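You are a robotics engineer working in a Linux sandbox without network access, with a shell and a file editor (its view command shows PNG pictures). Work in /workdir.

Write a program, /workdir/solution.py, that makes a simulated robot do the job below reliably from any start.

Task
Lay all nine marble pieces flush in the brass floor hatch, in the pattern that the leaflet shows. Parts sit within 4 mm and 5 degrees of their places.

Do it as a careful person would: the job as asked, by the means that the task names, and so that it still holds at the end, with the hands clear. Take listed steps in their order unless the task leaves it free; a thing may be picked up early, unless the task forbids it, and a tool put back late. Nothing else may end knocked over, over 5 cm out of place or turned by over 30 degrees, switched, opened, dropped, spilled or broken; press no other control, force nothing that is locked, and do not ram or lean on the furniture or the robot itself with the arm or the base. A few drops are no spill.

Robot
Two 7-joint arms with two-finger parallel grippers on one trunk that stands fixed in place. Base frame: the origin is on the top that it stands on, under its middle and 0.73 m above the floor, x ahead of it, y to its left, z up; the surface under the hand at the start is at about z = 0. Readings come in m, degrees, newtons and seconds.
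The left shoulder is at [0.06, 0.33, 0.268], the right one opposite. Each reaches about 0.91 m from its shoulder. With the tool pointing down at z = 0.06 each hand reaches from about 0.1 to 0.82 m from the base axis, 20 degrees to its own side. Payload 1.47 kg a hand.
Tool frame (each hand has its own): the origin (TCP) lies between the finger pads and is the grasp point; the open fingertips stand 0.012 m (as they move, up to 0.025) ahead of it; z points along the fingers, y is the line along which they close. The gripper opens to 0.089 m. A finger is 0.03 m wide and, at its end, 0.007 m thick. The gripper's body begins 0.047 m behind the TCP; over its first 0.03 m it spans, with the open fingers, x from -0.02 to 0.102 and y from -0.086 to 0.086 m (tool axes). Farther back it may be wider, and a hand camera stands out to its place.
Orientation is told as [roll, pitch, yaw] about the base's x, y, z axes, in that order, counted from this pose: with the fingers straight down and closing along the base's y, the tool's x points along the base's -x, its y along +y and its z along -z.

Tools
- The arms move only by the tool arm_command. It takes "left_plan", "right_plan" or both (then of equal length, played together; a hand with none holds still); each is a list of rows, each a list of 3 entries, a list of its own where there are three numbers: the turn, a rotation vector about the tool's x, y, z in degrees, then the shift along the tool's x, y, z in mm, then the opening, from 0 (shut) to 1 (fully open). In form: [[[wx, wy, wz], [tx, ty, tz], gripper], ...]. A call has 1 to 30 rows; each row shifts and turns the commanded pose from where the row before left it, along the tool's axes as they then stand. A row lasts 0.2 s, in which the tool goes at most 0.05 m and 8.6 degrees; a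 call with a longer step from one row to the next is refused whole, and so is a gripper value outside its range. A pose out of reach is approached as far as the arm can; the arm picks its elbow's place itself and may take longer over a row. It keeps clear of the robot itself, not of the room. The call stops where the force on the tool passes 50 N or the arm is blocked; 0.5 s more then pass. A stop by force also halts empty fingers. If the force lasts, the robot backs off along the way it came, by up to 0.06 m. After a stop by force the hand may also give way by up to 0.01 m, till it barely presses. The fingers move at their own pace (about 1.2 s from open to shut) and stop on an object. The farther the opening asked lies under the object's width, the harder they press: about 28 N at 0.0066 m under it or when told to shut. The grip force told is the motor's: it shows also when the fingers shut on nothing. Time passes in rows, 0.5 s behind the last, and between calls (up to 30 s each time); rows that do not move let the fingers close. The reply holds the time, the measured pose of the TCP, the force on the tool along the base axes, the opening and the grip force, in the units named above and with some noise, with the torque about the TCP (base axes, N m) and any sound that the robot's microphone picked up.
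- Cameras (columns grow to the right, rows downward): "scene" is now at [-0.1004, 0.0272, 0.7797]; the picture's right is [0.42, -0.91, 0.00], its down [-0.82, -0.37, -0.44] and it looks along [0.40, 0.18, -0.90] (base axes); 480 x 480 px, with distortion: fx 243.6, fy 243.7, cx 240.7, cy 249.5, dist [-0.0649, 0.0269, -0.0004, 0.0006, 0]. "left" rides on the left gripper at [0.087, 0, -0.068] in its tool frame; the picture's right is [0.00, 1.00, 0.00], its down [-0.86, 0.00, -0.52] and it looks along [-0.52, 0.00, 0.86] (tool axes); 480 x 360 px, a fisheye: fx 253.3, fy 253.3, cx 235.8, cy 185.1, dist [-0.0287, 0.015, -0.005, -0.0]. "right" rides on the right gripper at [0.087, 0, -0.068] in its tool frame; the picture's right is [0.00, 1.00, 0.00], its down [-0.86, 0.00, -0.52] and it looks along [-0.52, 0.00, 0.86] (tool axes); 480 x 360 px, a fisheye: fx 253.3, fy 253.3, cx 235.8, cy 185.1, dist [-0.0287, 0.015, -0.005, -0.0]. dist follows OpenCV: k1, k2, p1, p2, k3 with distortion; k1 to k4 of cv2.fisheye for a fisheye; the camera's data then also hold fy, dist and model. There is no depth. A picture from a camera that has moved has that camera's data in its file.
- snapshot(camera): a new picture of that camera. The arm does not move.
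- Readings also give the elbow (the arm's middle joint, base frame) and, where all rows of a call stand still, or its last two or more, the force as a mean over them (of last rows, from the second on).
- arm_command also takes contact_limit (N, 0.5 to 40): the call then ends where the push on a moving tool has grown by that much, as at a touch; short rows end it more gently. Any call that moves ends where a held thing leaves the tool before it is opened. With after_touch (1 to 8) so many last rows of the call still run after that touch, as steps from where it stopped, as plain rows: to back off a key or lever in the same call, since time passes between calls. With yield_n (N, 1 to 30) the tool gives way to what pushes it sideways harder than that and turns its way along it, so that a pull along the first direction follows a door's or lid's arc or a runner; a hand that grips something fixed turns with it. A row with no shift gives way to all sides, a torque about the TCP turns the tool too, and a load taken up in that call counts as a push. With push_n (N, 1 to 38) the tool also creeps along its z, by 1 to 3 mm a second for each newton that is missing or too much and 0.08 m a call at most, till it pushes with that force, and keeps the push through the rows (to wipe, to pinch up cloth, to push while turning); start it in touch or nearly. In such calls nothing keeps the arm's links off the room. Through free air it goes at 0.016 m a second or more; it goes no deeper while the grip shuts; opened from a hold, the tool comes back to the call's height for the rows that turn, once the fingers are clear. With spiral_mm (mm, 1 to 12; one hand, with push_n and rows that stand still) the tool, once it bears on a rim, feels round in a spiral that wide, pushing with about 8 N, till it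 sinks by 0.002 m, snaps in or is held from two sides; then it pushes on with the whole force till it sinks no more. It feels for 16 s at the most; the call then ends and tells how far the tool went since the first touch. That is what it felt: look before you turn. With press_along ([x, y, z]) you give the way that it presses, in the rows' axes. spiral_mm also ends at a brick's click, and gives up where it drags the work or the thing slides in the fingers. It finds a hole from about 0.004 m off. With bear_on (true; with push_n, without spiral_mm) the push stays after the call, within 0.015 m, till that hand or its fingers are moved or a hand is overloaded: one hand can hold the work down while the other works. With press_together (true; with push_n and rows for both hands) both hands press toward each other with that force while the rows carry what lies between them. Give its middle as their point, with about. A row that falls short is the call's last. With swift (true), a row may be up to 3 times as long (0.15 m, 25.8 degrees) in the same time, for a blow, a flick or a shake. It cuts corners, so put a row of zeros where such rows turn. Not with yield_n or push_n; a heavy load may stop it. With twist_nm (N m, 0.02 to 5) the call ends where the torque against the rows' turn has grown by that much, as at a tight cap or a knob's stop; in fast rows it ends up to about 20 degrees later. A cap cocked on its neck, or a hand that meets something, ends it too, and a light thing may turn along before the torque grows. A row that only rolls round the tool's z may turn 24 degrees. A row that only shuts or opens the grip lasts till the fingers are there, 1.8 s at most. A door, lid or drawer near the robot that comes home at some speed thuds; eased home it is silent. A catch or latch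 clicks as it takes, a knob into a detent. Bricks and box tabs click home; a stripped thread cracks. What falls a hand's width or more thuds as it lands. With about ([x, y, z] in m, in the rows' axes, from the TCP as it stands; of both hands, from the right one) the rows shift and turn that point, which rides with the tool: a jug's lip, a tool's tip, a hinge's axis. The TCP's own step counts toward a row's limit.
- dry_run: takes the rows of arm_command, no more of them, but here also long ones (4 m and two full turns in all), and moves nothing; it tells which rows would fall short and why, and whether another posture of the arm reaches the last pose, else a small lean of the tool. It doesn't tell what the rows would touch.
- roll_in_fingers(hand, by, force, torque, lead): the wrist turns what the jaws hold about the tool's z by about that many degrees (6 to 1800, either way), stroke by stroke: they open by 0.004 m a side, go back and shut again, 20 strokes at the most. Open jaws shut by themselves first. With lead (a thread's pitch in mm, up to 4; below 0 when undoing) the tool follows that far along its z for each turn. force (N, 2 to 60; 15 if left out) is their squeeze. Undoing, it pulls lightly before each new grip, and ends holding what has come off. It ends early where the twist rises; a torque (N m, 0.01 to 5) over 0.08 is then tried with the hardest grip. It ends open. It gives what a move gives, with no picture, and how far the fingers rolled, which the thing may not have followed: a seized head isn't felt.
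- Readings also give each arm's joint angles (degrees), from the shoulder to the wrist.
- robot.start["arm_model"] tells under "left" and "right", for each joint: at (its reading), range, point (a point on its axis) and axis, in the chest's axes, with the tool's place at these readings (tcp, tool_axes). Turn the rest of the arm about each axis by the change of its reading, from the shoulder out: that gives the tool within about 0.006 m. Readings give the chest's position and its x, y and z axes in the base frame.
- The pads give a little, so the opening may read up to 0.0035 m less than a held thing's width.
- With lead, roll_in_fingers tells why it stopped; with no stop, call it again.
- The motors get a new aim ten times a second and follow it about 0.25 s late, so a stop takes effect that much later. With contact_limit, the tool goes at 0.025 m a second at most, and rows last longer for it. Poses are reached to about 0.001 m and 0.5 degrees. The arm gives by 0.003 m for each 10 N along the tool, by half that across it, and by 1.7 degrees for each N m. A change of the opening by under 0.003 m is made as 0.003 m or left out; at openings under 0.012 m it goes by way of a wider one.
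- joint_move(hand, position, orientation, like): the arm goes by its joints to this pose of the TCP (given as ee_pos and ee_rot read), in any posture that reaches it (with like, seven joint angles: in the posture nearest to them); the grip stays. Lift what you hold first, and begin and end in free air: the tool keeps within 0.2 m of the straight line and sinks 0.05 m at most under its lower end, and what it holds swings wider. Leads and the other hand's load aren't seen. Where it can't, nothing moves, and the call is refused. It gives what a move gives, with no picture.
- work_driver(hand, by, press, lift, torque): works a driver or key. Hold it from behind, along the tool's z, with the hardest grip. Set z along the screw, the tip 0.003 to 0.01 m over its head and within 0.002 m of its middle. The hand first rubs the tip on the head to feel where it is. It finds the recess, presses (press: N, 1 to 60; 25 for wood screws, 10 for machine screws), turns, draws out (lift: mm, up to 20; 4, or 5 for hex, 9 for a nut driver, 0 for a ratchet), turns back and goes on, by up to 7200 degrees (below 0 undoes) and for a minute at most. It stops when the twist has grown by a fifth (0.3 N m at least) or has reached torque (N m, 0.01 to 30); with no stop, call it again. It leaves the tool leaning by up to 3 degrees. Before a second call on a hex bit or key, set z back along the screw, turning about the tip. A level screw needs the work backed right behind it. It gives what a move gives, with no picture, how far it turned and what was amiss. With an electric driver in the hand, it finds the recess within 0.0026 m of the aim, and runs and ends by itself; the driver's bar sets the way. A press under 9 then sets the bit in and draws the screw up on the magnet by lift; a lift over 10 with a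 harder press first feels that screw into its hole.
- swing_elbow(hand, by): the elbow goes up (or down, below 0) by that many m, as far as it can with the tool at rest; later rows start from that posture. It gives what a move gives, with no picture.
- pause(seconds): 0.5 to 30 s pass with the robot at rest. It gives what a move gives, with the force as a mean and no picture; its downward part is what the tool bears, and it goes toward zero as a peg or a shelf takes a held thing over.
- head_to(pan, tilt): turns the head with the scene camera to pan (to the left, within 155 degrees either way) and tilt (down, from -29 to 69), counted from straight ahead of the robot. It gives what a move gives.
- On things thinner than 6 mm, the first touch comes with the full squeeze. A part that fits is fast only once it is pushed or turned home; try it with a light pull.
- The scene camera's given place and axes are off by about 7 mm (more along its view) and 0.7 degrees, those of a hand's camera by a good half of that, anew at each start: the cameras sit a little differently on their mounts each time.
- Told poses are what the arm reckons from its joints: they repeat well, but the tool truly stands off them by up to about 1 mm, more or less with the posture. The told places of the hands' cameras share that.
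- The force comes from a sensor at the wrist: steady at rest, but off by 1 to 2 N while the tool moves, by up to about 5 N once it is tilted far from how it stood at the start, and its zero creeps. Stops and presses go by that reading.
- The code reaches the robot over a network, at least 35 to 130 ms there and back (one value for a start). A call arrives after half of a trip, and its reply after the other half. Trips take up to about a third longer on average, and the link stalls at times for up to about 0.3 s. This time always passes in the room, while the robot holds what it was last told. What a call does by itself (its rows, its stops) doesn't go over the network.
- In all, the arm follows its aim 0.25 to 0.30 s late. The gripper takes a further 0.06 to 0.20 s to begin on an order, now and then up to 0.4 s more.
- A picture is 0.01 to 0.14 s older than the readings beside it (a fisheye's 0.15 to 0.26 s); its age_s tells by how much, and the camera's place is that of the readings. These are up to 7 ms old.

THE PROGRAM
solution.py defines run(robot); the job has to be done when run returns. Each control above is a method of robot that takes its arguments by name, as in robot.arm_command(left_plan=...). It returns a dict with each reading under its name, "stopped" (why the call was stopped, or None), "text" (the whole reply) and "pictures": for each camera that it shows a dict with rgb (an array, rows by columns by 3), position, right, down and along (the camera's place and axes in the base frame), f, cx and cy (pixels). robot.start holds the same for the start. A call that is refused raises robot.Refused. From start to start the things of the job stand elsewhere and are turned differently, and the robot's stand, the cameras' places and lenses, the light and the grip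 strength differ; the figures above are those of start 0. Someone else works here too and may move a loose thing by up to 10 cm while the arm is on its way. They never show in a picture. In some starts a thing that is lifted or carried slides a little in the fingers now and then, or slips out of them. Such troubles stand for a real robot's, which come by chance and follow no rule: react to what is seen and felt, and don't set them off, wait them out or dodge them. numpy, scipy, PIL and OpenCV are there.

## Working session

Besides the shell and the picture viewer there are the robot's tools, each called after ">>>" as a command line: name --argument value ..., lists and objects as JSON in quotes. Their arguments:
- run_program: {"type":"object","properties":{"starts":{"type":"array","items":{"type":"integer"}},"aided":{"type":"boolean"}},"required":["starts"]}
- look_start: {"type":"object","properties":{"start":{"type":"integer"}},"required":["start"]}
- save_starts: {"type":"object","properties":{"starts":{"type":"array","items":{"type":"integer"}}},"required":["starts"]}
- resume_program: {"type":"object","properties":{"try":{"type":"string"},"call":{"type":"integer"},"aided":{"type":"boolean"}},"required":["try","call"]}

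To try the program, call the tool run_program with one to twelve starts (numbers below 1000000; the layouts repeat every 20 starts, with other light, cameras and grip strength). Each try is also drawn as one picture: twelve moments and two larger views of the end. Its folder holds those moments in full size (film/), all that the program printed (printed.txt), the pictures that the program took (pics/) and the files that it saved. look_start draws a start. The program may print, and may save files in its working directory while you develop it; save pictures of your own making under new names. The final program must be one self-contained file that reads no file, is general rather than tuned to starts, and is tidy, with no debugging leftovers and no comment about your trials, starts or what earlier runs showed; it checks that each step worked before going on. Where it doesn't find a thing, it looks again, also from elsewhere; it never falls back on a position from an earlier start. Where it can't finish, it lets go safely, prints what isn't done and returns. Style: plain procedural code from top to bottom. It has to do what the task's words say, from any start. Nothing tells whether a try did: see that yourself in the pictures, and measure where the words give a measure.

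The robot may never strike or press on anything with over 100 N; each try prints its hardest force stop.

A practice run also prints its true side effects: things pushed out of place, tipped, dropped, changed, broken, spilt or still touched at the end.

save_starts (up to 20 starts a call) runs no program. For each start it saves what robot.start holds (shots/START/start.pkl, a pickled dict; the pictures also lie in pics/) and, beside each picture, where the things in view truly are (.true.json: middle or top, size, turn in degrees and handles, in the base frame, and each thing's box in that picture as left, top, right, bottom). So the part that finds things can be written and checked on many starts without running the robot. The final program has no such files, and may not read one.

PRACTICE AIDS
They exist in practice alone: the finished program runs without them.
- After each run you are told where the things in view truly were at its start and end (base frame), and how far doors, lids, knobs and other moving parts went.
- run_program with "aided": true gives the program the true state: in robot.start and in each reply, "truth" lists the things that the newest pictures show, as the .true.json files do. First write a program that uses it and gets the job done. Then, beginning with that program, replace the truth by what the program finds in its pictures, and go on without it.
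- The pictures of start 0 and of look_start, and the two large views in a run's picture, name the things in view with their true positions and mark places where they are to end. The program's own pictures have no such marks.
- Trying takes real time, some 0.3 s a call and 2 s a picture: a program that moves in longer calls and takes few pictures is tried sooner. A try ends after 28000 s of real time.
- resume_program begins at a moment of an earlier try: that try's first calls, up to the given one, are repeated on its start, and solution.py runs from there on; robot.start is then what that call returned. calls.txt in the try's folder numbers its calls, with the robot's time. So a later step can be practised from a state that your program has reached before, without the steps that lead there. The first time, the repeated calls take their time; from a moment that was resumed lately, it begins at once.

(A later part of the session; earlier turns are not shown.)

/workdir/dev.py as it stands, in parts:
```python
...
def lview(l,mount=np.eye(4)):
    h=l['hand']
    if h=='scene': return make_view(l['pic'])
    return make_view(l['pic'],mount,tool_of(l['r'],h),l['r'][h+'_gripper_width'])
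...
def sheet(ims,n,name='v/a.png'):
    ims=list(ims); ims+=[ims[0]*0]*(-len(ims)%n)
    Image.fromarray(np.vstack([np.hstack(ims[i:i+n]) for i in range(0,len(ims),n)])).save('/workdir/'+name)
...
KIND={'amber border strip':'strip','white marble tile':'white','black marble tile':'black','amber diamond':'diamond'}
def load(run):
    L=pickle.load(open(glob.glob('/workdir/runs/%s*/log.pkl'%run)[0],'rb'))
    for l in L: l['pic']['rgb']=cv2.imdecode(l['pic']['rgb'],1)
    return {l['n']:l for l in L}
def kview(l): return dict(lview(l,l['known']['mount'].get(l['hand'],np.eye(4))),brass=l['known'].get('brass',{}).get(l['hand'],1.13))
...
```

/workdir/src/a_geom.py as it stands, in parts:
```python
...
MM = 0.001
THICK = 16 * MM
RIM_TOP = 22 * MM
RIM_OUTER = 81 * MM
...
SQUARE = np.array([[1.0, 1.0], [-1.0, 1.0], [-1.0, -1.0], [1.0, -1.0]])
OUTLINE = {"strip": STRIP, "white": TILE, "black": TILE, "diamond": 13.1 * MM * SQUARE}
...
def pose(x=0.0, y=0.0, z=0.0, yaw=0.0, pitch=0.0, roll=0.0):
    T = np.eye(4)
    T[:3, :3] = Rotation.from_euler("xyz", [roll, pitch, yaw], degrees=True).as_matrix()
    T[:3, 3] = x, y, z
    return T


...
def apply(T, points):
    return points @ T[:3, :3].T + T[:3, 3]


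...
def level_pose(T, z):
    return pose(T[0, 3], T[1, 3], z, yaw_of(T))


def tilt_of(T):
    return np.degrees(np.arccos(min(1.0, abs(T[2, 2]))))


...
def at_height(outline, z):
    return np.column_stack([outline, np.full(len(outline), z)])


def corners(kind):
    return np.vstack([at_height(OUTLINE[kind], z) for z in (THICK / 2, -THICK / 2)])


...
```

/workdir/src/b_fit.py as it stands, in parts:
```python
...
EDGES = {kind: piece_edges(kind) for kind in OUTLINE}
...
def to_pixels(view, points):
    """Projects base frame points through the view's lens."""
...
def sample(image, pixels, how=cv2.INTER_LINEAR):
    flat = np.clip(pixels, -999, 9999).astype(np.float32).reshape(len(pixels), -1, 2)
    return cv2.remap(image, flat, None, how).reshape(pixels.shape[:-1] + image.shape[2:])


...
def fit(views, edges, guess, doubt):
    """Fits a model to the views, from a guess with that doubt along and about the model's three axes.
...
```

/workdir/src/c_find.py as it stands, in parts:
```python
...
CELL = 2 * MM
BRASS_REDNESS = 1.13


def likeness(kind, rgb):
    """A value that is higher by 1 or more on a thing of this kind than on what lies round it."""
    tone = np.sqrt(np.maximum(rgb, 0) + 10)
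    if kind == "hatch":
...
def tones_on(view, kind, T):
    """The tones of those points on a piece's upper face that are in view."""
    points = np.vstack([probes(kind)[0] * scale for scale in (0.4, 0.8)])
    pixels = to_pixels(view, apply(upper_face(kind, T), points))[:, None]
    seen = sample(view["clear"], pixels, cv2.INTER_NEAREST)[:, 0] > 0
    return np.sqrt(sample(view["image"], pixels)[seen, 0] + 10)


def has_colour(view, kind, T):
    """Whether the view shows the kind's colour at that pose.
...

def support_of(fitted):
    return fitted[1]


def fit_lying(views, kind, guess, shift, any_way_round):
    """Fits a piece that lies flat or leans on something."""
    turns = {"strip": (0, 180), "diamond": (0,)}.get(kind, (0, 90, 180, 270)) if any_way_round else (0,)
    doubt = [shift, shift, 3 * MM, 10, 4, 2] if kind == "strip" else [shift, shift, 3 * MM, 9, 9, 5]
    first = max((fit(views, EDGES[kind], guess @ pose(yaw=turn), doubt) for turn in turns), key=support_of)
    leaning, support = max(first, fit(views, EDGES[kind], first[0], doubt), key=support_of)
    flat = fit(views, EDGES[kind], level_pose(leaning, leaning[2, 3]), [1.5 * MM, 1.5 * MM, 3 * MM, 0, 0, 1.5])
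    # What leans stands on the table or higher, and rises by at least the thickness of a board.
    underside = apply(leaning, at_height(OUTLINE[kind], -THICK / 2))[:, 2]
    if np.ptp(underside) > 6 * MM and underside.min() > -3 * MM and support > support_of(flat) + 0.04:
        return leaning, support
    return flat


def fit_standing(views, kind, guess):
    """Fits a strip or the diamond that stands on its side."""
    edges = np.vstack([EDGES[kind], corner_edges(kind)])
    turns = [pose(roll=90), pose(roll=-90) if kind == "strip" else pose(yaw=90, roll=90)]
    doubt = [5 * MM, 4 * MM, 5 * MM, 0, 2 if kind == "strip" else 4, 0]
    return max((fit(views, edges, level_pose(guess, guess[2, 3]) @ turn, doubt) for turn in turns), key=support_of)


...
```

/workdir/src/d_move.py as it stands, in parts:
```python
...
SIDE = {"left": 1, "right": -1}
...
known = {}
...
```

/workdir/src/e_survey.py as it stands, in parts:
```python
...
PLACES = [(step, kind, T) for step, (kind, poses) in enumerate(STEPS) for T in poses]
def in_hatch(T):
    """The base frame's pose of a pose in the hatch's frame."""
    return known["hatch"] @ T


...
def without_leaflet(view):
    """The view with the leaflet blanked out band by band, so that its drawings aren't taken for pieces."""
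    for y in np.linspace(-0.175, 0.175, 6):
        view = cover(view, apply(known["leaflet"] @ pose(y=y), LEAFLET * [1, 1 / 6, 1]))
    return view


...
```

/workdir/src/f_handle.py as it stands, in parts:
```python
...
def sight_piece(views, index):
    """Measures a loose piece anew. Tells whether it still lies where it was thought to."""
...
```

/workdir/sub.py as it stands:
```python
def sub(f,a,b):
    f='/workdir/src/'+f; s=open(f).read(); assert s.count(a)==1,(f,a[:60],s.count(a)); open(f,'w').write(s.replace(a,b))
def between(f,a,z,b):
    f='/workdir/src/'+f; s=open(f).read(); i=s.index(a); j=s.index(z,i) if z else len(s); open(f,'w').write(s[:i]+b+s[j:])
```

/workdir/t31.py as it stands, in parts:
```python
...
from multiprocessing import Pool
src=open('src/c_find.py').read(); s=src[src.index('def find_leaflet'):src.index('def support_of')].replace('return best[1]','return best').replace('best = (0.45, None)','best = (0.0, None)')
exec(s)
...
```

```bash
cd /workdir && cat > t40.py <<'E'
# boards from the survey views
from dev import *
from multiprocessing import Pool
import sys
BOARD=8*MM
def grid_of(area): 
    xs, ys = (np.arange(low, high, CELL) for low, high in area.T)
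    return np.stack(np.broadcast_arrays(xs[:, None], ys, BOARD), -1)
def blue(views,side):
    hx,hy=known['hatch'][:2,3]
    area=np.array([[hx-0.25,hy+side*0.24-0.2],[hx+0.2,hy+side*0.24+0.2]])
    g=grid_of(area); vals=[]
    for view in views:
        px=to_pixels(view,g); seen=sample(view['clear'],px,cv2.INTER_NEAREST)>0
        tone=np.sqrt(sample(cv2.GaussianBlur(view['image'],(0,0),1),px)+10)
        vals.append(np.where(seen,tone[...,2]-tone[...,0],np.nan))
    return g,np.array(vals)
def job(d):
    run=d.split('/')[-1]; L=load(run); out=[]
    for hand in SIDE:
        g=[l for l in L.values() if l['tag'] in('look_from',) and l['hand']==hand and l['n']<80][:3]
        if len(g)<3: continue
        known.clear(); known.update(g[-1]['known'])
        G,v=blue([without_leaflet(kview(l)) for l in g],SIDE[hand])
        tr=[t for l in L.values() if l['n']<80 for t in l['truth'] if 'board' in t['name'] and (t['centre'][1]-known['hatch'][1,3])*SIDE[hand]>0]
        out.append((run,hand,G,v,tr[0] if tr else None))
    return out
ds=sorted(sum((glob.glob('runs/%s*'%a) for a in sys.argv[1:]),[]))
with Pool(2) as p: A=sum(p.map(job,ds),[])
pickle.dump(A,open('boards.pkl','wb'))
ims=[]
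for run,hand,G,v,t in A[:48]:
    m=np.nanmax(np.nan_to_num(v,nan=-9),0)[:225,:200]
    ims.append(cv2.applyColorMap(np.clip(128+m*50,0,255).astype(np.uint8),cv2.COLORMAP_JET)[...,::-1])
sheet(ims,8); print(len(A))
E
python3 t40.py 027 020 022 019 018 024 2>&1 | tail -3
```

```text
127
```

View /workdir/v/a.png

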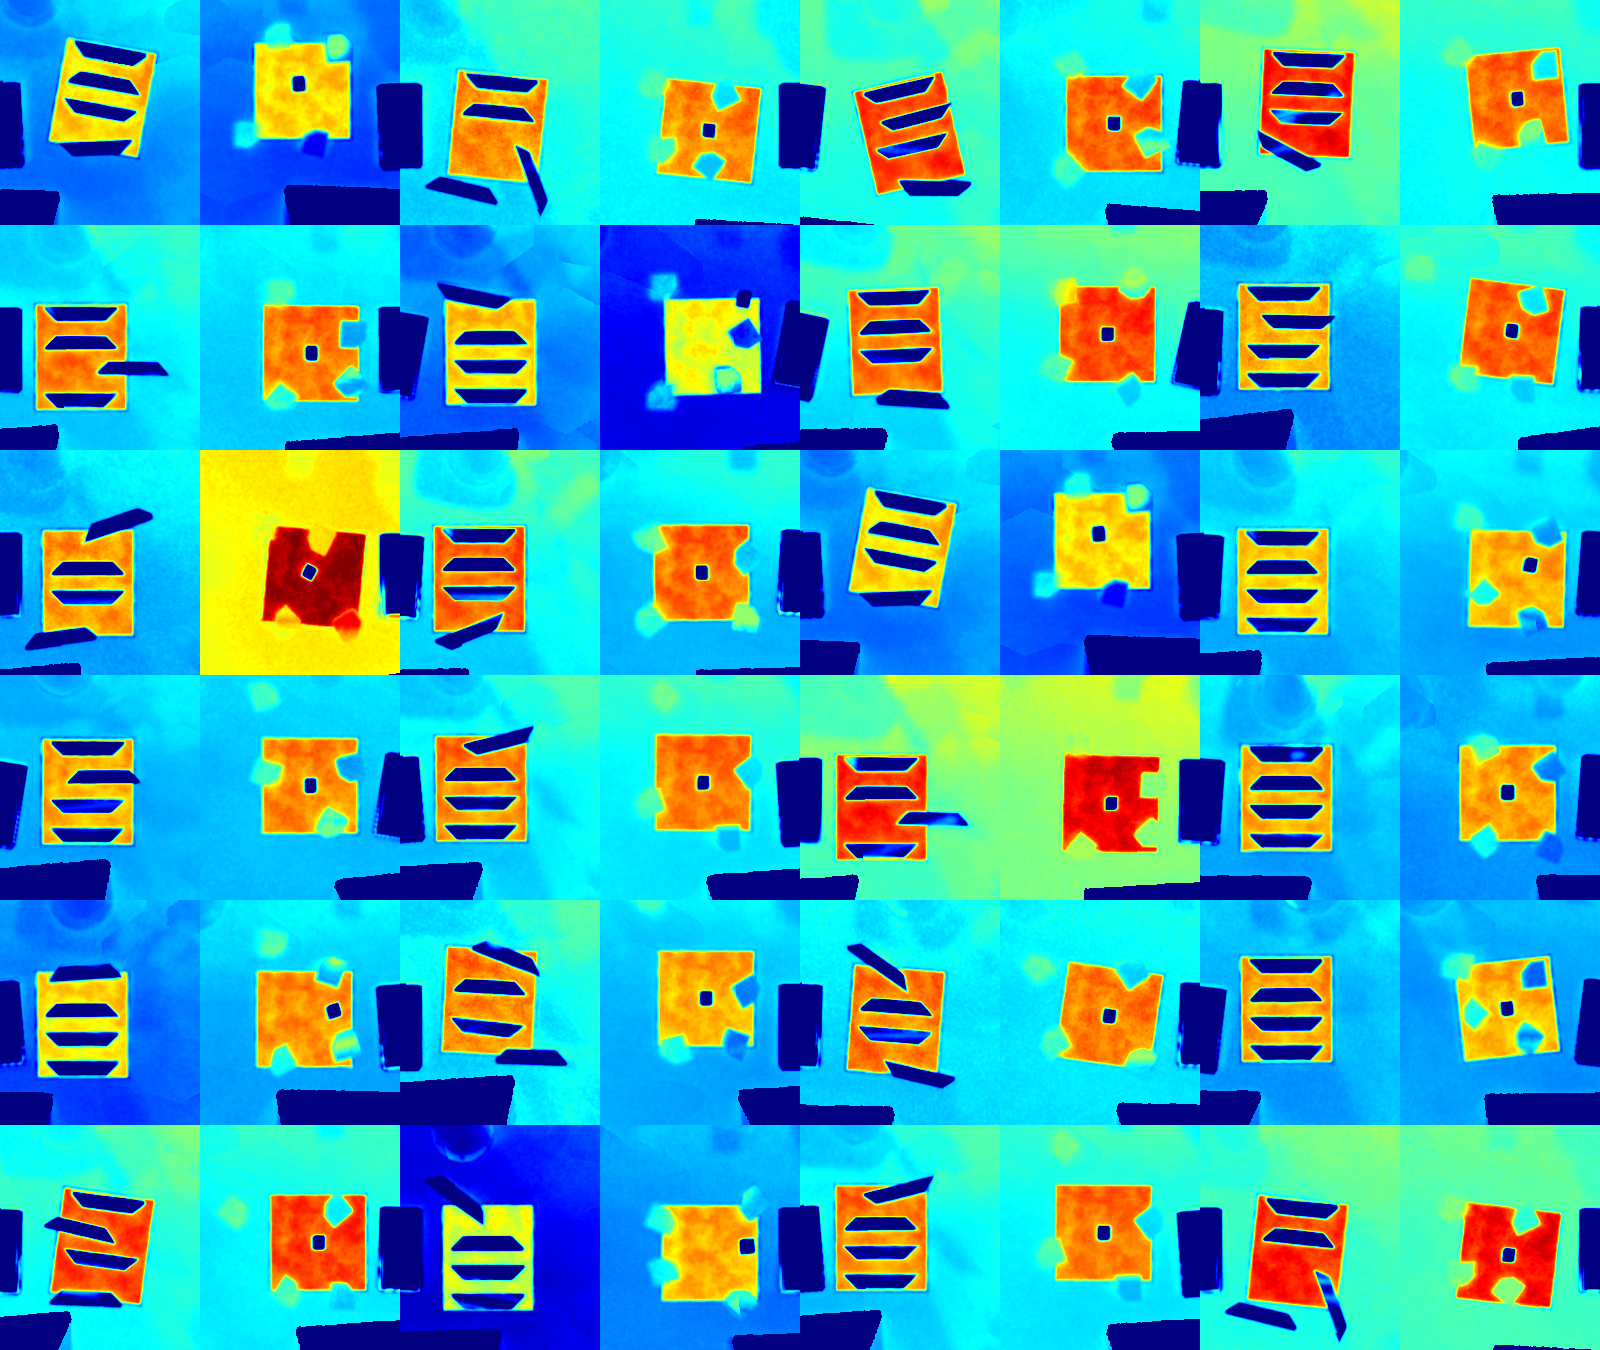

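```bash
cd /workdir && cat > t41.py <<'E'
from dev import *
A=pickle.load(open('boards.pkl','rb')); E=[]
for run,hand,G,v,t in A:
    if t is None: continue
    blue=np.nan_to_num(v,nan=-9).max(0)
    low,high=np.percentile(blue[blue>-9],[50,95])
    mask=cv2.morphologyEx((blue>(low+high)/2).astype(np.uint8),cv2.MORPH_OPEN,np.ones((3,3)))
    labels=cv2.connectedComponents(cv2.dilate(mask,np.ones((15,15))))[1]*mask
    pts=G[labels==np.argmax(np.bincount(labels.ravel())[1:])+1][:,:2]
    c,s,a=cv2.minAreaRect(pts.astype(np.float32))
    T=pose(*t['centre'][:2],0,t['yaw']); tc=apply(T,at_height(SQUARE*np.array(t['size'][:2])/2,0))[:,:2]
    mc=apply(pose(*c,0,a),at_height(SQUARE*(np.array(s)/2+5*MM),0))[:,:2]
    e=np.linalg.norm(tc[:,None]-mc,axis=2).min(1).max()
    E.append((round(e*1000,1),run,hand,np.round(np.sort(s)*1000),round(high-low,2)))
E.sort(key=lambda e:-e[0]); print(len(E)); print(*E[:10],sep='\n'); print(np.percentile([e[0] for e in E],[50,90]),np.median([e[3] for e in E if e[2]=='left'],0),np.median([e[3] for e in E if e[2]=='right'],0),min(e[4] for e in E))
E
python3 t41.py
```

```text
127
(np.float64(14.6), '018_start20', 'right', array([188., 204.]), np.float64(2.26))
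(np.float64(14.5), '019_start20', 'right', array([188., 204.]), np.float64(2.23))
(np.float64(13.0), '022_start76', 'right', array([190., 201.]), np.float64(2.1))
(np.float64(12.0), '027_start116', 'right', array([190., 199.]), np.float64(1.87))
(np.float64(8.7), '027_start156', 'right', array([191., 200.]), np.float64(2.17))
(np.float64(5.7), '018_start35', 'right', array([193., 194.]), np.float64(1.74))
(np.float64(5.5), '018_start31', 'right', array([189., 195.]), np.float64(2.38))
(np.float64(4.8), '020_start51', 'right', array([190., 194.]), np.float64(2.08))
(np.float64(4.7), '024_start61', 'right', array([188., 190.]), np.float64(2.15))
(np.float64(4.4), '020_start45', 'right', array([190., 194.]), np.float64(2.18))
[2.5 4. ] [180. 208.] [190. 190.] 1.38
```

```bash
cd /workdir && for th in 0.6 0.67 0.75; do sed -e "s/(blue>(low+high)\/2)/(blue>low+$th*(high-low))/" t41.py > t41b.py; python3 t41b.py | sed -n '2,5p;12p' | cut -c1-100; done
```

```text
(np.float64(10.7), '018_start20', 'right', array([188., 198.]), np.float64(2.26))
(np.float64(8.5), '019_start20', 'right', array([188., 196.]), np.float64(2.23))
(np.float64(5.4), '018_start35', 'right', array([188., 193.]), np.float64(1.74))
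(np.float64(5.3), '020_start55', 'left', array([178., 209.]), np.float64(2.01))
[2.8  4.04] [179. 208.] [188. 190.] 1.38
(np.float64(5.5), '020_start58', 'left', array([180., 206.]), np.float64(2.11))
(np.float64(5.1), '018_start25', 'right', array([186., 186.]), np.float64(2.11))
(np.float64(5.1), '018_start38', 'right', array([184., 188.]), np.float64(2.16))
(np.float64(4.9), '019_start49', 'right', array([186., 188.]), np.float64(2.07))
[3.1 4.4] [178. 207.] [188. 188.] 1.38
(np.float64(6.2), '020_start58', 'left', array([178., 206.]), np.float64(2.11))
(np.float64(5.9), '024_start61', 'right', array([186., 186.]), np.float64(2.15))
(np.float64(5.8), '019_start57', 'right', array([184., 186.]), np.float64(2.17))
(np.float64(5.7), '027_start115', 'left', array([176., 204.]), np.float64(1.63))
[3.9  5.04] [178. 206.] [186. 188.] 1.38
```

```bash
cd /workdir && cat > t42.py <<'E'
from dev import *
from multiprocessing import Pool
import sys
def job(d):
    run=d.split('/')[-1]; L=load(run); out=[]
    ls=list(L.values()); fin=ls[-1]['known']
    groups=[('empty',[l for l in ls if l['tag']=='calibrate' and l['hand']==h][-3:]) for h in SIDE]
    if len(fin['laid'])==9: groups.append(('full',ls[-3:]))
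    for name,g in groups:
        if len(g)<3: continue
        k=[l for l in ls if l['n']>g[-1]['n']][0]['known'] if name=='empty' else fin
        known.clear(); known.update(k); known.setdefault('brass',{h:1.13 for h in SIDE})
        views=[dict(lview(l,k['mount'][l['hand']]),brass=known['brass'][l['hand']]) for l in g]
        for p,(s,kind,T) in enumerate(PLACES):
            f=[]
            for v in views:
                t=tones_on(v,kind,in_hatch(T))
                f.append((has_colour(v,kind,in_hatch(T)),)+(tuple(np.median(t,0)) if len(t)>=10 else (0,0,0))+(v['brass'],))
            out.append((run,name,p,kind,np.array(f)))
    return out
ds=sorted(sum((glob.glob('runs/%s*'%a) for a in sys.argv[1:]),[]))
with Pool(2) as p: A=sum(p.map(job,ds),[])
pickle.dump(A,open('insp.pkl','wb'))
from collections import Counter
print(sorted(Counter((n,k,int(f[:,0].sum())) for r,n,p,k,f in A).items()))
for r,n,p,k,f in A:
    if (n=='empty' and f[:,0].sum()>0) or (n=='full' and f[:,0].sum()<3): print(r,n,p,k,np.round(f[:,:4],1).tolist(),round(f[0,4],3))
E
python3 t42.py 027 020 022 024 2>&1 | head -70
```

```text
[(('empty', 'black', 0), 168), (('empty', 'diamond', 0), 84), (('empty', 'strip', 0), 95), (('empty', 'strip', 1), 168), (('empty', 'strip', 2), 73), (('empty', 'white', 0), 168), (('full', 'black', 3), 72), (('full', 'diamond', 3), 36), (('full', 'strip', 1), 3), (('full', 'strip', 3), 141), (('full', 'white', 3), 72)]
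020_start43 empty 0 strip [[1.0, 7.699999809265137, 6.099999904632568, 3.4000000953674316], [0.0, 9.199999809265137, 7.900000095367432, 5.5], [0.0, 13.0, 11.300000190734863, 8.199999809265137]] 1.139
020_start43 empty 1 strip [[0.0, 11.800000190734863, 10.399999618530273, 7.5], [0.0, 9.100000381469727, 8.0, 5.800000190734863], [1.0, 9.199999809265137, 7.400000095367432, 4.300000190734863]] 1.139
020_start43 empty 2 strip [[0.0, 11.199999809265137, 9.800000190734863, 7.099999904632568], [1.0, 6.900000095367432, 5.400000095367432, 3.299999952316284], [1.0, 8.199999809265137, 6.5, 3.5]] 1.139
020_start43 empty 0 strip [[1.0, 7.099999904632568, 5.699999809265137, 3.4000000953674316], [0.0, 10.5, 9.300000190734863, 6.800000190734863], [0.0, 11.800000190734863, 10.300000190734863, 7.5]] 1.133
020_start43 empty 3 strip [[0.0, 9.300000190734863, 8.100000381469727, 5.900000095367432], [1.0, 6.699999809265137, 5.300000190734863, 3.299999952316284], [0.0, 8.100000381469727, 6.900000095367432, 4.800000190734863]] 1.133
020_start44 empty 0 strip [[1.0, 7.199999809265137, 5.900000095367432, 3.5999999046325684], [0.0, 10.699999809265137, 9.699999809265137, 7.199999809265137], [0.0, 13.300000190734863, 12.0, 8.699999809265137]] 1.102
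020_start44 empty 1 strip [[0.0, 11.300000190734863, 10.100000381469727, 7.400000095367432], [0.0, 8.300000190734863, 7.400000095367432, 5.400000095367432], [1.0, 9.100000381469727, 7.800000190734863, 5.400000095367432]] 1.102
020_start44 empty 2 strip [[0.0, 11.899999618530273, 10.699999809265137, 7.900000095367432], [1.0, 7.0, 5.599999904632568, 3.5], [1.0, 8.600000381469727, 7.400000095367432, 5.099999904632568]] 1.102
020_start44 empty 0 strip [[1.0, 7.900000095367432, 6.400000095367432, 3.5], [0.0, 13.199999809265137, 12.0, 8.899999618530273], [0.0, 14.300000190734863, 13.0, 9.600000381469727]] 1.099
020_start44 empty 1 strip [[0.0, 12.0, 10.800000190734863, 8.0], [0.0, 9.300000190734863, 8.399999618530273, 6.300000190734863], [1.0, 9.199999809265137, 7.900000095367432, 4.900000095367432]] 1.099
020_start44 empty 3 strip [[0.0, 13.0, 11.699999809265137, 8.699999809265137], [1.0, 7.599999904632568, 6.099999904632568, 3.5], [1.0, 9.0, 7.699999809265137, 5.300000190734863]] 1.099
020_start45 empty 0 strip [[1.0, 7.199999809265137, 5.900000095367432, 3.4000000953674316], [0.0, 10.300000190734863, 9.399999618530273, 6.699999809265137], [0.0, 11.300000190734863, 10.199999809265137, 7.400000095367432]] 1.09
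020_start45 empty 1 strip [[0.0, 11.199999809265137, 10.199999809265137, 7.400000095367432], [0.0, 8.800000190734863, 8.199999809265137, 6.0], [1.0, 7.699999809265137, 6.300000190734863, 3.799999952316284]] 1.09
020_start45 empty 2 strip [[0.0, 10.699999809265137, 9.699999809265137, 7.099999904632568], [1.0, 6.900000095367432, 5.699999809265137, 3.4000000953674316], [0.0, 8.0, 7.099999904632568, 4.800000190734863]] 1.09
020_start45 empty 0 strip [[1.0, 7.900000095367432, 6.099999904632568, 3.4000000953674316], [0.0, 10.100000381469727, 8.600000381469727, 6.0], [0.0, 12.600000381469727, 10.800000190734863, 7.599999904632568]] 1.16
020_start45 empty 1 strip [[0.0, 12.100000381469727, 10.399999618530273, 7.300000190734863], [0.0, 9.100000381469727, 7.800000190734863, 5.5], [1.0, 9.0, 7.099999904632568, 3.9000000953674316]] 1.16
020_start45 empty 3 strip [[0.0, 11.399999618530273, 9.699999809265137, 6.800000190734863], [1.0, 7.300000190734863, 5.699999809265137, 3.4000000953674316], [1.0, 8.399999618530273, 6.599999904632568, 3.5999999046325684]] 1.16
020_start46 empty 0 strip [[1.0, 7.900000095367432, 6.0, 3.4000000953674316], [0.0, 9.899999618530273, 8.5, 6.0], [0.0, 12.600000381469727, 10.600000381469727, 7.400000095367432]] 1.182
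020_start46 empty 1 strip [[0.0, 11.300000190734863, 9.600000381469727, 6.599999904632568], [0.0, 8.300000190734863, 7.099999904632568, 4.800000190734863], [1.0, 8.699999809265137, 6.800000190734863, 3.5999999046325684]] 1.182
020_start46 empty 2 strip [[0.0, 9.899999618530273, 8.399999618530273, 5.900000095367432], [1.0, 7.300000190734863, 5.599999904632568, 3.4000000953674316], [1.0, 8.5, 6.800000190734863, 4.0]] 1.182
020_start46 empty 0 strip [[1.0, 7.400000095367432, 5.599999904632568, 3.299999952316284], [0.0, 10.399999618530273, 8.800000190734863, 6.300000190734863], [0.0, 11.800000190734863, 10.100000381469727, 7.199999809265137]] 1.17
020_start46 empty 1 strip [[0.0, 9.5, 8.100000381469727, 5.800000190734863], [0.0, 7.800000190734863, 6.599999904632568, 4.599999904632568], [1.0, 8.0, 6.400000095367432, 4.0]] 1.17
020_start46 empty 3 strip [[0.0, 9.0, 7.599999904632568, 5.400000095367432], [1.0, 6.5, 5.0, 3.299999952316284], [1.0, 7.400000095367432, 6.0, 4.0]] 1.17
020_start51 empty 0 strip [[1.0, 7.199999809265137, 5.599999904632568, 3.5], [0.0, 12.600000381469727, 10.899999618530273, 7.599999904632568], [0.0, 13.899999618530273, 12.199999809265137, 8.600000381469727]] 1.143
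020_start51 empty 1 strip [[0.0, 11.399999618530273, 9.800000190734863, 6.900000095367432], [1.0, 8.800000190734863, 7.400000095367432, 4.699999809265137], [1.0, 9.199999809265137, 7.300000190734863, 4.0]] 1.143
020_start51 empty 2 strip [[0.0, 11.300000190734863, 9.800000190734863, 7.0], [1.0, 7.900000095367432, 6.099999904632568, 3.5999999046325684], [0.0, 9.5, 8.300000190734863, 5.699999809265137]] 1.143
020_start51 empty 0 strip [[1.0, 7.099999904632568, 5.5, 3.4000000953674316], [1.0, 7.800000190734863, 6.099999904632568, 3.5], [0.0, 13.399999618530273, 11.800000190734863, 8.300000190734863]] 1.139
020_start51 empty 3 strip [[0.0, 11.5, 10.0, 7.0], [1.0, 7.5, 5.900000095367432, 3.4000000953674316], [1.0, 7.900000095367432, 6.199999809265137, 3.5999999046325684]] 1.139
020_start52 empty 0 strip [[1.0, 8.600000381469727, 6.900000095367432, 3.5999999046325684], [0.0, 13.0, 11.600000381469727, 8.199999809265137], [0.0, 14.0, 12.5, 8.899999618530273]] 1.116
020_start52 empty 1 strip [[0.0, 13.5, 12.0, 8.600000381469727], [0.0, 9.800000190734863, 8.399999618530273, 5.599999904632568], [1.0, 9.600000381469727, 7.900000095367432, 4.0]] 1.116
020_start52 empty 2 strip [[0.0, 12.5, 10.899999618530273, 7.699999809265137], [1.0, 7.900000095367432, 6.400000095367432, 3.4000000953674316], [0.0, 9.5, 8.399999618530273, 5.900000095367432]] 1.116
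020_start52 empty 0 strip [[1.0, 8.0, 6.400000095367432, 3.4000000953674316], [1.0, 9.800000190734863, 8.300000190734863, 5.699999809265137], [0.0, 14.100000381469727, 12.5, 8.800000190734863]] 1.127
020_start52 empty 2 strip [[1.0, 10.899999618530273, 9.300000190734863, 6.300000190734863], [0.0, 14.600000381469727, 13.0, 9.100000381469727], [0.0, 13.399999618530273, 11.899999618530273, 8.5]] 1.127
020_start52 empty 3 strip [[0.0, 12.100000381469727, 10.5, 7.400000095367432], [1.0, 8.600000381469727, 6.699999809265137, 3.5], [1.0, 8.800000190734863, 7.0, 3.700000047683716]] 1.127
020_start54 empty 0 strip [[1.0, 7.900000095367432, 6.300000190734863, 3.5], [0.0, 10.5, 9.300000190734863, 6.800000190734863], [0.0, 11.800000190734863, 10.300000190734863, 7.400000095367432]] 1.13
020_start54 empty 1 strip [[0.0, 11.0, 9.699999809265137, 7.0], [0.0, 8.399999618530273, 7.400000095367432, 5.300000190734863], [1.0, 8.100000381469727, 6.699999809265137, 4.0]] 1.13
020_start54 empty 2 strip [[0.0, 10.300000190734863, 9.100000381469727, 6.599999904632568], [1.0, 7.400000095367432, 5.900000095367432, 3.5], [1.0, 8.100000381469727, 6.599999904632568, 4.099999904632568]] 1.13
020_start54 empty 0 strip [[1.0, 7.099999904632568, 5.5, 3.4000000953674316], [0.0, 10.699999809265137, 9.300000190734863, 6.599999904632568], [0.0, 12.199999809265137, 10.600000381469727, 7.5]] 1.142
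020_start54 empty 1 strip [[0.0, 9.0, 7.800000190734863, 5.5], [0.0, 7.699999809265137, 6.599999904632568, 4.699999809265137], [1.0, 8.100000381469727, 6.400000095367432, 3.799999952316284]] 1.142
020_start54 empty 3 strip [[0.0, 9.300000190734863, 8.100000381469727, 5.699999809265137], [1.0, 6.599999904632568, 5.099999904632568, 3.4000000953674316], [1.0, 7.900000095367432, 6.400000095367432, 4.300000190734863]] 1.142
020_start55 empty 0 strip [[1.0, 7.599999904632568, 6.199999809265137, 3.5999999046325684], [0.0, 12.699999809265137, 11.5, 8.600000381469727], [0.0, 14.5, 13.199999809265137, 9.699999809265137]] 1.092
020_start55 empty 1 strip [[0.0, 13.300000190734863, 12.100000381469727, 8.899999618530273], [0.0, 10.199999809265137, 9.300000190734863, 7.0], [1.0, 9.5, 8.300000190734863, 5.699999809265137]] 1.092
020_start55 empty 2 strip [[0.0, 13.600000381469727, 12.300000190734863, 9.199999809265137], [1.0, 7.5, 6.099999904632568, 3.5], [1.0, 8.5, 7.400000095367432, 4.900000095367432]] 1.092
020_start55 empty 0 strip [[1.0, 6.800000190734863, 5.5, 3.5999999046325684], [0.0, 11.699999809265137, 10.5, 7.800000190734863], [0.0, 13.300000190734863, 12.0, 8.699999809265137]] 1.104
020_start55 empty 1 strip [[0.0, 11.699999809265137, 10.5, 7.800000190734863], [0.0, 9.100000381469727, 8.199999809265137, 6.099999904632568], [1.0, 8.5, 7.300000190734863, 4.699999809265137]] 1.104
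020_start55 empty 3 strip [[0.0, 11.300000190734863, 10.100000381469727, 7.400000095367432], [1.0, 7.199999809265137, 5.800000190734863, 3.5999999046325684], [0.0, 9.199999809265137, 8.100000381469727, 5.900000095367432]] 1.104
020_start58 empty 0 strip [[1.0, 7.900000095367432, 6.199999809265137, 3.700000047683716], [0.0, 10.800000190734863, 9.300000190734863, 6.599999904632568], [0.0, 12.699999809265137, 10.899999618530273, 7.599999904632568]] 1.15
020_start58 empty 1 strip [[0.0, 11.399999618530273, 9.800000190734863, 6.800000190734863], [0.0, 8.800000190734863, 7.5, 5.199999809265137], [1.0, 9.100000381469727, 7.400000095367432, 3.9000000953674316]] 1.15
020_start58 empty 2 strip [[0.0, 11.199999809265137, 9.699999809265137, 6.800000190734863], [1.0, 7.800000190734863, 6.099999904632568, 3.5], [1.0, 8.800000190734863, 7.199999809265137, 4.599999904632568]] 1.15
020_start58 empty 0 strip [[1.0, 7.599999904632568, 6.0, 3.4000000953674316], [0.0, 10.5, 9.100000381469727, 6.400000095367432], [0.0, 13.0, 11.300000190734863, 7.800000190734863]] 1.133
020_start58 empty 3 strip [[0.0, 11.899999618530273, 10.300000190734863, 7.199999809265137], [1.0, 7.0, 5.5, 3.299999952316284], [1.0, 8.600000381469727, 7.099999904632568, 4.400000095367432]] 1.133
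020_start60 empty 0 strip [[1.0, 8.0, 6.0, 3.4000000953674316], [0.0, 9.600000381469727, 7.800000190734863, 5.5], [0.0, 12.699999809265137, 10.5, 7.400000095367432]] 1.205
020_start60 empty 1 strip [[0.0, 11.100000381469727, 9.300000190734863, 6.5], [0.0, 8.899999618530273, 7.5, 5.199999809265137], [1.0, 8.899999618530273, 7.0, 4.5]] 1.205
020_start60 empty 2 strip [[0.0, 10.5, 8.699999809265137, 6.099999904632568], [1.0, 7.400000095367432, 5.599999904632568, 3.299999952316284], [1.0, 8.300000190734863, 6.199999809265137, 3.4000000953674316]] 1.205
020_start60 empty 0 strip [[1.0, 7.0, 5.400000095367432, 3.4000000953674316], [0.0, 10.399999618530273, 8.800000190734863, 6.199999809265137], [0.0, 12.899999618530273, 11.0, 7.699999809265137]] 1.172
020_start60 empty 1 strip [[0.0, 9.199999809265137, 7.900000095367432, 5.5], [0.0, 7.300000190734863, 6.199999809265137, 4.300000190734863], [1.0, 8.399999618530273, 6.599999904632568, 3.5]] 1.172
020_start60 empty 3 strip [[0.0, 9.0, 7.599999904632568, 5.199999809265137], [1.0, 6.599999904632568, 5.099999904632568, 3.4000000953674316], [1.0, 7.800000190734863, 6.0, 3.5]] 1.172
020_start61 empty 0 strip [[1.0, 8.600000381469727, 7.199999809265137, 3.799999952316284], [0.0, 12.600000381469727, 11.5, 8.800000190734863], [0.0, 14.800000190734863, 13.600000381469727, 10.199999809265137]] 1.087
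020_start61 empty 1 strip [[0.0, 12.5, 11.399999618530273, 8.600000381469727], [0.0, 10.300000190734863, 9.399999618530273, 7.099999904632568], [1.0, 10.300000190734863, 8.800000190734863, 5.900000095367432]] 1.087
020_start61 empty 2 strip [[0.0, 12.800000190734863, 11.699999809265137, 8.800000190734863], [1.0, 8.399999618530273, 6.900000095367432, 3.799999952316284], [1.0, 10.199999809265137, 9.0, 6.199999809265137]] 1.087
020_start61 empty 0 strip [[1.0, 8.100000381469727, 6.5, 3.5999999046325684], [0.0, 10.899999618530273, 9.699999809265137, 7.199999809265137], [0.0, 13.199999809265137, 11.800000190734863, 8.800000190734863]] 1.113
020_start61 empty 1 strip [[0.0, 11.899999618530273, 10.600000381469727, 7.900000095367432], [0.0, 9.199999809265137, 8.199999809265137, 6.099999904632568], [1.0, 9.199999809265137, 7.800000190734863, 5.300000190734863]] 1.113
020_start61 empty 3 strip [[0.0, 11.699999809265137, 10.300000190734863, 7.699999809265137], [1.0, 8.0, 6.400000095367432, 3.700000047683716], [1.0, 8.5, 7.099999904632568, 4.400000095367432]] 1.113
020_start62 empty 0 strip [[1.0, 7.199999809265137, 5.800000190734863, 3.5], [0.0, 9.800000190734863, 8.5, 6.300000190734863], [0.0, 10.899999618530273, 9.5, 7.0]] 1.14
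020_start62 empty 1 strip [[0.0, 10.100000381469727, 8.800000190734863, 6.5], [0.0, 7.5, 6.300000190734863, 4.400000095367432], [1.0, 7.400000095367432, 6.199999809265137, 3.700000047683716]] 1.14
020_start62 empty 2 strip [[0.0, 8.899999618530273, 7.800000190734863, 5.699999809265137], [1.0, 7.199999809265137, 5.800000190734863, 3.4000000953674316], [0.0, 8.0, 6.900000095367432, 4.800000190734863]] 1.14
020_start62 empty 0 strip [[1.0, 7.699999809265137, 6.199999809265137, 3.5], [1.0, 9.0, 7.699999809265137, 5.099999904632568], [0.0, 12.199999809265137, 10.899999618530273, 8.199999809265137]] 1.112
020_start62 empty 1 strip [[0.0, 10.300000190734863, 9.399999618530273, 7.0], [0.0, 8.5, 7.699999809265137, 5.699999809265137], [1.0, 8.199999809265137, 6.900000095367432, 4.400000095367432]] 1.112
020_start62 empty 3 strip [[0.0, 10.100000381469727, 9.0, 6.699999809265137], [1.0, 7.0, 5.599999904632568, 3.4000000953674316], [1.0, 7.699999809265137, 6.400000095367432, 3.9000000953674316]] 1.112
```

```bash
cd /workdir && python3 - <<'E'
import pickle
A=pickle.load(open('insp.pkl','rb'))
for r,n,p,k,f in A:
    if (n=='full' and f[:,0].sum()<3): print(r,n,p,k,f[:,0])
E
grep -h "follow_hatch" runs/02[0247]_*/printed.txt | awk '{print $4,$6}' | sort | uniq -c; grep -c "set_aside" runs/02[0247]_*/printed.txt | grep -v ":0"; grep -h "sight_held.*None" runs/02[0247]_*/printed.txt | wc -l;  grep -h "seat.*False" runs/02[0247]_*/printed.txt | wc -l; cat stress.py | head -60
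```

```text
024_start44 full 0 strip [0. 0. 1.]
024_start44 full 1 strip [1. 0. 0.]
027_start113 full 1 strip [1. 0. 0.]
      1 -> [265.2
      2 -> [265.8
      1 -> [268.6
      1 -> [268.8
      1 -> [268.9
      1 -> [269.9
      1 -> [270.5
      1 -> [270.9
      1 -> [293.6
      1 -> [293.7
      1 -> [295.0
      1 -> [297.6
      1 -> [297.7
      1 -> [298.2
      1 -> [298.3
      1 -> [299.0
      1 -> [299.1
      1 -> [299.3
      1 -> [299.6
      3 -> [299.7
      1 -> [299.9
      2 -> [300.0
      1 -> [300.1
      1 -> [300.2
      1 -> [300.6
      1 -> [300.7
      1 -> [300.8
      1 -> [301.0
      1 -> [301.7
      1 -> [301.8
      1 -> [302.4
      1 -> [303.9
      1 -> [304.3
      1 -> [304.8
      1 -> [305.1
      2 -> [305.8
      1 -> [305.9
      1 -> [307.1
      2 -> [307.4
      1 -> [308.2
      1 -> [308.7
      1 -> [309.2
      2 -> [309.6
      1 -> [310.2
      1 -> [311.9
      1 -> [313.4
      1 -> [313.7
      1 -> [314.2
      1 -> [316.1
      1 -> [316.2
      2 -> [316.5
      1 -> [316.6
      1 -> [317.1
      1 -> [320.1
      1 -> [320.4
      1 -> [321.6
      1 -> [322.2
      1 -> [322.4
      1 -> [323.6
      1 -> [323.7
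      1 -> [323.8
      1 -> [323.9
      1 -> [324.2
      1 -> [324.6
      1 -> [325.3
      1 -> [326.5
      1 -> [328.7
      1 -> [329.7
      1 -> [330.7
      1 -> [331.1
      1 -> [331.3
      1 -> [331.6
      1 -> [333.1
      1 -> [333.5
      1 -> [333.6
      1 -> [333.9
      1 -> [334.2
      1 -> [336.1
      1 -> [337.2
      2 -> [337.4
      1 -> [337.9
      2 -> [338.5
      1 -> [338.7
      1 -> [339.2
      1 -> [339.3
      1 -> [339.5
      1 -> [339.6
      1 -> [339.7
      1 -> [339.8
      1 -> [340.1
      1 -> [340.7
      1 -> [341.6
      1 -> [343.4
      1 -> [345.0
      1 -> [346.0
      1 -> [346.4
      1 -> [346.5
      1 -> [347.9
      1 -> [348.3
      1 -> [348.8
      1 -> [352.8
      1 -> [356.3
      1 -> [356.7
      1 -> [356.8
      1 -> [357.5
      1 -> [358.2
      1 -> [358.9
      1 -> [360.1
      1 -> [361.4
      1 -> [362.2
      1 -> [362.6
      1 -> [363.1
      1 0.0012) False
    371 0.0012) True
      2 0.003) False
    362 0.003) True
runs/020_start45/printed.txt:1
runs/020_start51/printed.txt:1
runs/020_start54/printed.txt:1
runs/020_start60/printed.txt:2
runs/022_start60/printed.txt:1
runs/022_start65/printed.txt:1
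runs/022_start68/printed.txt:1
runs/022_start69/printed.txt:1
runs/022_start73/printed.txt:1
runs/022_start76/printed.txt:2
runs/024_start44/printed.txt:2
runs/024_start58/printed.txt:2
runs/024_start63/printed.txt:58
runs/024_start67/printed.txt:1
runs/027_start113/printed.txt:1
runs/027_start114/printed.txt:1
runs/027_start119/printed.txt:1
runs/027_start148/printed.txt:1
runs/027_start160/printed.txt:1
runs/027_start168/printed.txt:1
0
3


# ---- stress test: drops pieces on the rim
MOST_TRIES = 70
_lay0 = lay
_drops = {"strip": 4, "white": 1, "black": 1, "diamond": 3}
def lay(robot, hand, kind, held, place):
    rng = np.random.default_rng(int(known["reading"]["time_s"] * 1000))
    if _drops[kind] > 0 and rng.random() < (0.6 if kind != "diamond" else 1):
        for _ in range(6):
            side = rng.choice([90, -90, 180])
            off = rng.uniform(2, 9) * rng.choice([1, 1, -1])
            yaw = 90 + rng.normal() * (4 if kind == "strip" else 20) + rng.choice([0, 180])
            T = in_hatch(pose(yaw=side) @ pose((78.5 + off) * MM, rng.uniform(-20, 20) * MM, 32 * MM, yaw))
            tool = T @ inverse(held)
            if awkwardness(hand, tool) < 1.5 and travel(robot, hand, tool, CARRY_HEIGHT, apply(held, corners(kind))):
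                _drops[kind] -= 1
                print("DROP", kind, side, round(off, 1))
                set_opening(robot, hand, 70 * MM)
                return
            if not holding(hand, kind):
                return
    _lay0(robot, hand, kind, held, place)
```

```bash
cd /workdir && cat sub.py && cat > ed1.py <<'E'
from sub import *
f='src/c_find.py'
sub(f,'''def support_of(fitted):''','''def find_board(views, area):
    """The outline of the parts board in the area, from its blue top, or None."""
    xs, ys = (np.arange(low, high, CELL) for low, high in area.T)
    grid = np.stack(np.broadcast_arrays(xs[:, None], ys, BOARD_TOP), -1)
    blue = np.full(grid.shape[:2], -np.inf)
    for view in views:
        pixels = to_pixels(view, grid)
        tone = np.sqrt(sample(cv2.GaussianBlur(view["image"], (0, 0), 1), pixels) + 10)
        seen = sample(view["clear"], pixels, cv2.INTER_NEAREST) > 0
        blue[seen] = np.maximum(blue, tone[..., 2] - tone[..., 0])[seen]
    if np.isfinite(blue).mean() < 0.7:
        return None
    table, board = np.percentile(blue[np.isfinite(blue)], [50, 95])
    mask = cv2.morphologyEx((blue > (table + 2 * board) / 3).astype(np.uint8), cv2.MORPH_OPEN, np.ones((3, 3)))
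    patches = cv2.connectedComponents(cv2.dilate(mask, np.ones((15, 15))))[1] * mask
    if board - table < 0.7 or not patches.any():
        return None
    largest = patches == 1 + np.argmax(np.bincount(patches.ravel())[1:])
    middle, size, yaw = cv2.minAreaRect(grid[largest][:, :2].astype(np.float32))
    return apply(pose(*middle, 0.0, yaw), at_height(SQUARE * (np.array(size) / 2 + 6 * MM), 0.0))[:, :2]


def support_of(fitted):''')
between(f,'def fit_lying(','def fit_standing(','''def rests_on_something(kind, T):
    """Whether a leaning pose is plausible: no corner under the table, and a rise of about a board's thickness."""
    underside = apply(T, at_height(OUTLINE[kind], -THICK / 2))[:, 2]
    return np.ptp(underside) > 6 * MM and underside.min() > -3 * MM


def fit_lying(views, kind, guess, shift, any_way_round):
    """Fits a piece that lies flat or leans on something."""
    turns = {"strip": (0, 180), "diamond": (0,)}.get(kind, (0, 90, 180, 270)) if any_way_round else (0,)
    doubt = [shift, shift, 3 * MM, 10, 4, 2] if kind == "strip" else [shift, shift, 3 * MM, 9, 9, 5]
    first = max((fit(views, EDGES[kind], guess @ pose(yaw=turn), doubt) for turn in turns), key=support_of)
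    leaning = max(first, fit(views, EDGES[kind], first[0], doubt), key=support_of)
    level = level_pose(leaning[0], leaning[0][2, 3])
    flat = fit(views, EDGES[kind], level, [1.5 * MM, 1.5 * MM, 3 * MM, 0, 0, 1.5])
    fits = [(0.0, flat)] + [(0.04, leaning)] * rests_on_something(kind, leaning[0])
    if max(support_of(flat), support_of(leaning)) < 0.8:
        # A steep lean is looked for on the same line of sight, at the height that it would give the piece.
        sight = level[:3, 3] - views[-1]["pose"][:3, 3]
        for lean in STEEP_LEANS[kind]:
            height = -apply(lean, corners(kind))[:, 2].min()
            steep = fit(views, EDGES[kind], pose(*(sight * (height - level[2, 3]) / sight[2])) @ level @ lean, doubt)
            fits += [(0.08, steep)] * rests_on_something(kind, steep[0])
    return max(fits, key=lambda entry: support_of(entry[1]) - entry[0])[1]


''')
sub(f,'''BRASS_REDNESS = 1.13
''','''BRASS_REDNESS = 1.13
# How a piece may lean where it has come to rest on an edge.
STEEP_LEANS = {kind: [pose(roll=sign * angle) for sign in (1, -1)] + [pose(pitch=sign * angle) for sign in pitches]
               for kind, angle, pitches in (("strip", 28, ()), ("white", 25, (1, -1)), ("black", 25, (1, -1)),
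                                            ("diamond", 45, (1, -1)))}
''')
sub('src/a_geom.py','RIM_TOP = 22 * MM','BOARD_TOP = 8 * MM\nRIM_TOP = 22 * MM')
E
PYTHONPATH=. python3 ed1.py
cat > t43.py <<'E'
# replay of the sight_piece sequences
from dev import *
from multiprocessing import Pool
import sys,re
import dev
if len(sys.argv)>2 and sys.argv[2]=='old':
    for f in sorted(glob.glob('/workdir/src_bak27/[a-z]_*.py')): exec(compile(open(f).read(),f,'exec'),dev.__dict__)
dev.note_pieces=lambda *a:None
def job(d):
    run=d.split('/')[-1]; L=load(run); out=[]; seqs={}
    for m in re.finditer(r'sight_piece \(\(([view0-9, ]+)\), (\d+)\)',open(d+'/printed.txt').read()):
        ns=[int(x) for x in re.findall(r'\d+',m[1])]; seqs[ns[0]]=(ns,int(m[2]))
    for ns,i in seqs.values():
        K=dev.known; K.clear(); K.update(pickle.loads(pickle.dumps(L[ns[0]]['known']))); K.setdefault('boards',{})
        if i>=len(K['loose']): continue
        kind,T0=K['loose'][i]
        tr=[t for n in ns for t in L[n]['truth'] if KIND.get(t['name'])==kind]
        if not tr: continue
        t=min(tr,key=lambda t:np.hypot(*(T0[:2,3]-t['centre'][:2])))
        far=np.hypot(*(T0[:2,3]-t['centre'][:2]))>0.04
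        res=[]; views=[]; t0=time.time()
        for n in ns:
            views.append(kview(L[n])); c=len(K['loose']); ok=dev.sight_piece(views,i)
            if len(K['loose'])<c: res.append(None); break
            T=K['loose'][i][1]; res.append((bool(ok),round(np.linalg.norm(T[:3,3]-t['centre'])*1000,1),round(tilt_of(T))))
        out.append((run,ns[0],kind,min(t['tilt'],180-t['tilt']),far,res,time.time()-t0))
    return out
ds=sorted(sum((glob.glob('runs/%s*'%a) for a in sys.argv[1].split(',')),[]))
with Pool(2) as p: A=sum(p.map(job,ds),[])
pickle.dump(A,open('sight_%s.pkl'%(sys.argv[2] if len(sys.argv)>2 else 'new'),'wb'))
E
cat > t44.py <<'E'
import pickle,sys,numpy as np
O,N=(pickle.load(open('sight_%s.pkl'%x,'rb')) for x in ('old','new'))
def good(r): return r[5][-1] is not None and r[5][-1][1]<4 and abs(r[5][-1][2]-r[3])<10
for name,A in (('old',O),('new',N)):
    for lo,hi in ((0,3),(3,20),(20,70),(70,91)):
        B=[r for r in A if lo<=r[3]<hi and not r[4]]
        print(name,lo,hi,len(B),'good',sum(map(good,B)),'all ok',sum(all(x and x[0] for x in r[5]) for r in B),'3v',sum(len(r[5])==3 for r in B),sum(len(r[5])==3 and good(r) for r in B),'t %.1f'%np.mean([r[6] for r in B]))
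    B=[r for r in A if r[4]]; print(name,'phantoms/moved',len(B),'passed',sum(all(x and x[0] for x in r[5]) for r in B))
k=0
for o,n in zip(O,N):
    if not n[4] and (not good(n) and (good(o) or 20<=n[3]<70) or n[3]<20 and all(x and x[0] for x in o[5]) and not all(x and x[0] for x in n[5])):
        k+=1
        if k<=int(sys.argv[1]): print(n[0],n[1],n[2],n[3],str(o[5]).replace('np.float64',''),str(n[5]).replace('np.float64',''))
print(k)
E
time python3 t43.py 027,019_start56,022_start76,024,023,026 old; time python3 t43.py 027,019_start56,022_start76,024,023,026 new; python3 t44.py 25
```

```text
def sub(f,a,b):
    f='/workdir/src/'+f; s=open(f).read(); assert s.count(a)==1,(f,a[:60],s.count(a)); open(f,'w').write(s.replace(a,b))
def between(f,a,z,b):
    f='/workdir/src/'+f; s=open(f).read(); i=s.index(a); j=s.index(z,i) if z else len(s); open(f,'w').write(s[:i]+b+s[j:])
Still running in the background as job /tmp/bash_jobs.1000/103188abd565 (pid 10532).Traceback (most recent call last):
  File "/workdir/ed1.py", line 3, in <module>
    sub(f,'''def support_of(fitted):''','''def find_board(views, area):
    ~~~^^^^^^^^^^^^^^^^^^^^^^^^^^^^^^^^^^^^^^^^^^^^^^^^^^^^^^^^^^^^^^^^
        """The outline of the parts board in the area, from its blue top, or None."""
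        ^^^^^^^^^^^^^^^^^^^^^^^^^^^^^^^^^^^^^^^^^^^^^^^^^^^^^^^^^^^^^^^^^^^^^^^^^^^^^
    ...<19 lines>...
    
    
    def support_of(fitted):''')
    ^^^^^^^^^^^^^^^^^^^^^^^^^^^
  File "/workdir/sub.py", line 2, in sub
    f='/workdir/src/'+f; s=open(f).read(); assert s.count(a)==1,(f,a[:60],s.count(a)); open(f,'w').write(s.replace(a,b))
                           ~~~~^^^
FileNotFoundError: [Errno 2] No such file or directory: '/workdir/src/src/c_find.py'
```

```bash
cd /workdir && sed -i "s#'src/#'#" ed1.py && PYTHONPATH=. python3 ed1.py; ps aux | grep t43 | head; ls -la sight_*.pkl; cat /tmp/bash_jobs.1000/103188abd565/stderr | tail -5
```

```text
agent    10676  0.0  0.0   4320  2664 ?        S    06:28   0:00 grep t43
    ^^^^^^^^^^^^^^^^^^^^^^^^^^^
  File "/workdir/sub.py", line 2, in sub
    f='/workdir/src/'+f; s=open(f).read(); assert s.count(a)==1,(f,a[:60],s.count(a)); open(f,'w').write(s.replace(a,b))
                           ~~~~^^^
FileNotFoundError: [Errno 2] No such file or directory: '/workdir/src/src/c_find.py'ls: cannot access 'sight_*.pkl': No such file or directory
```

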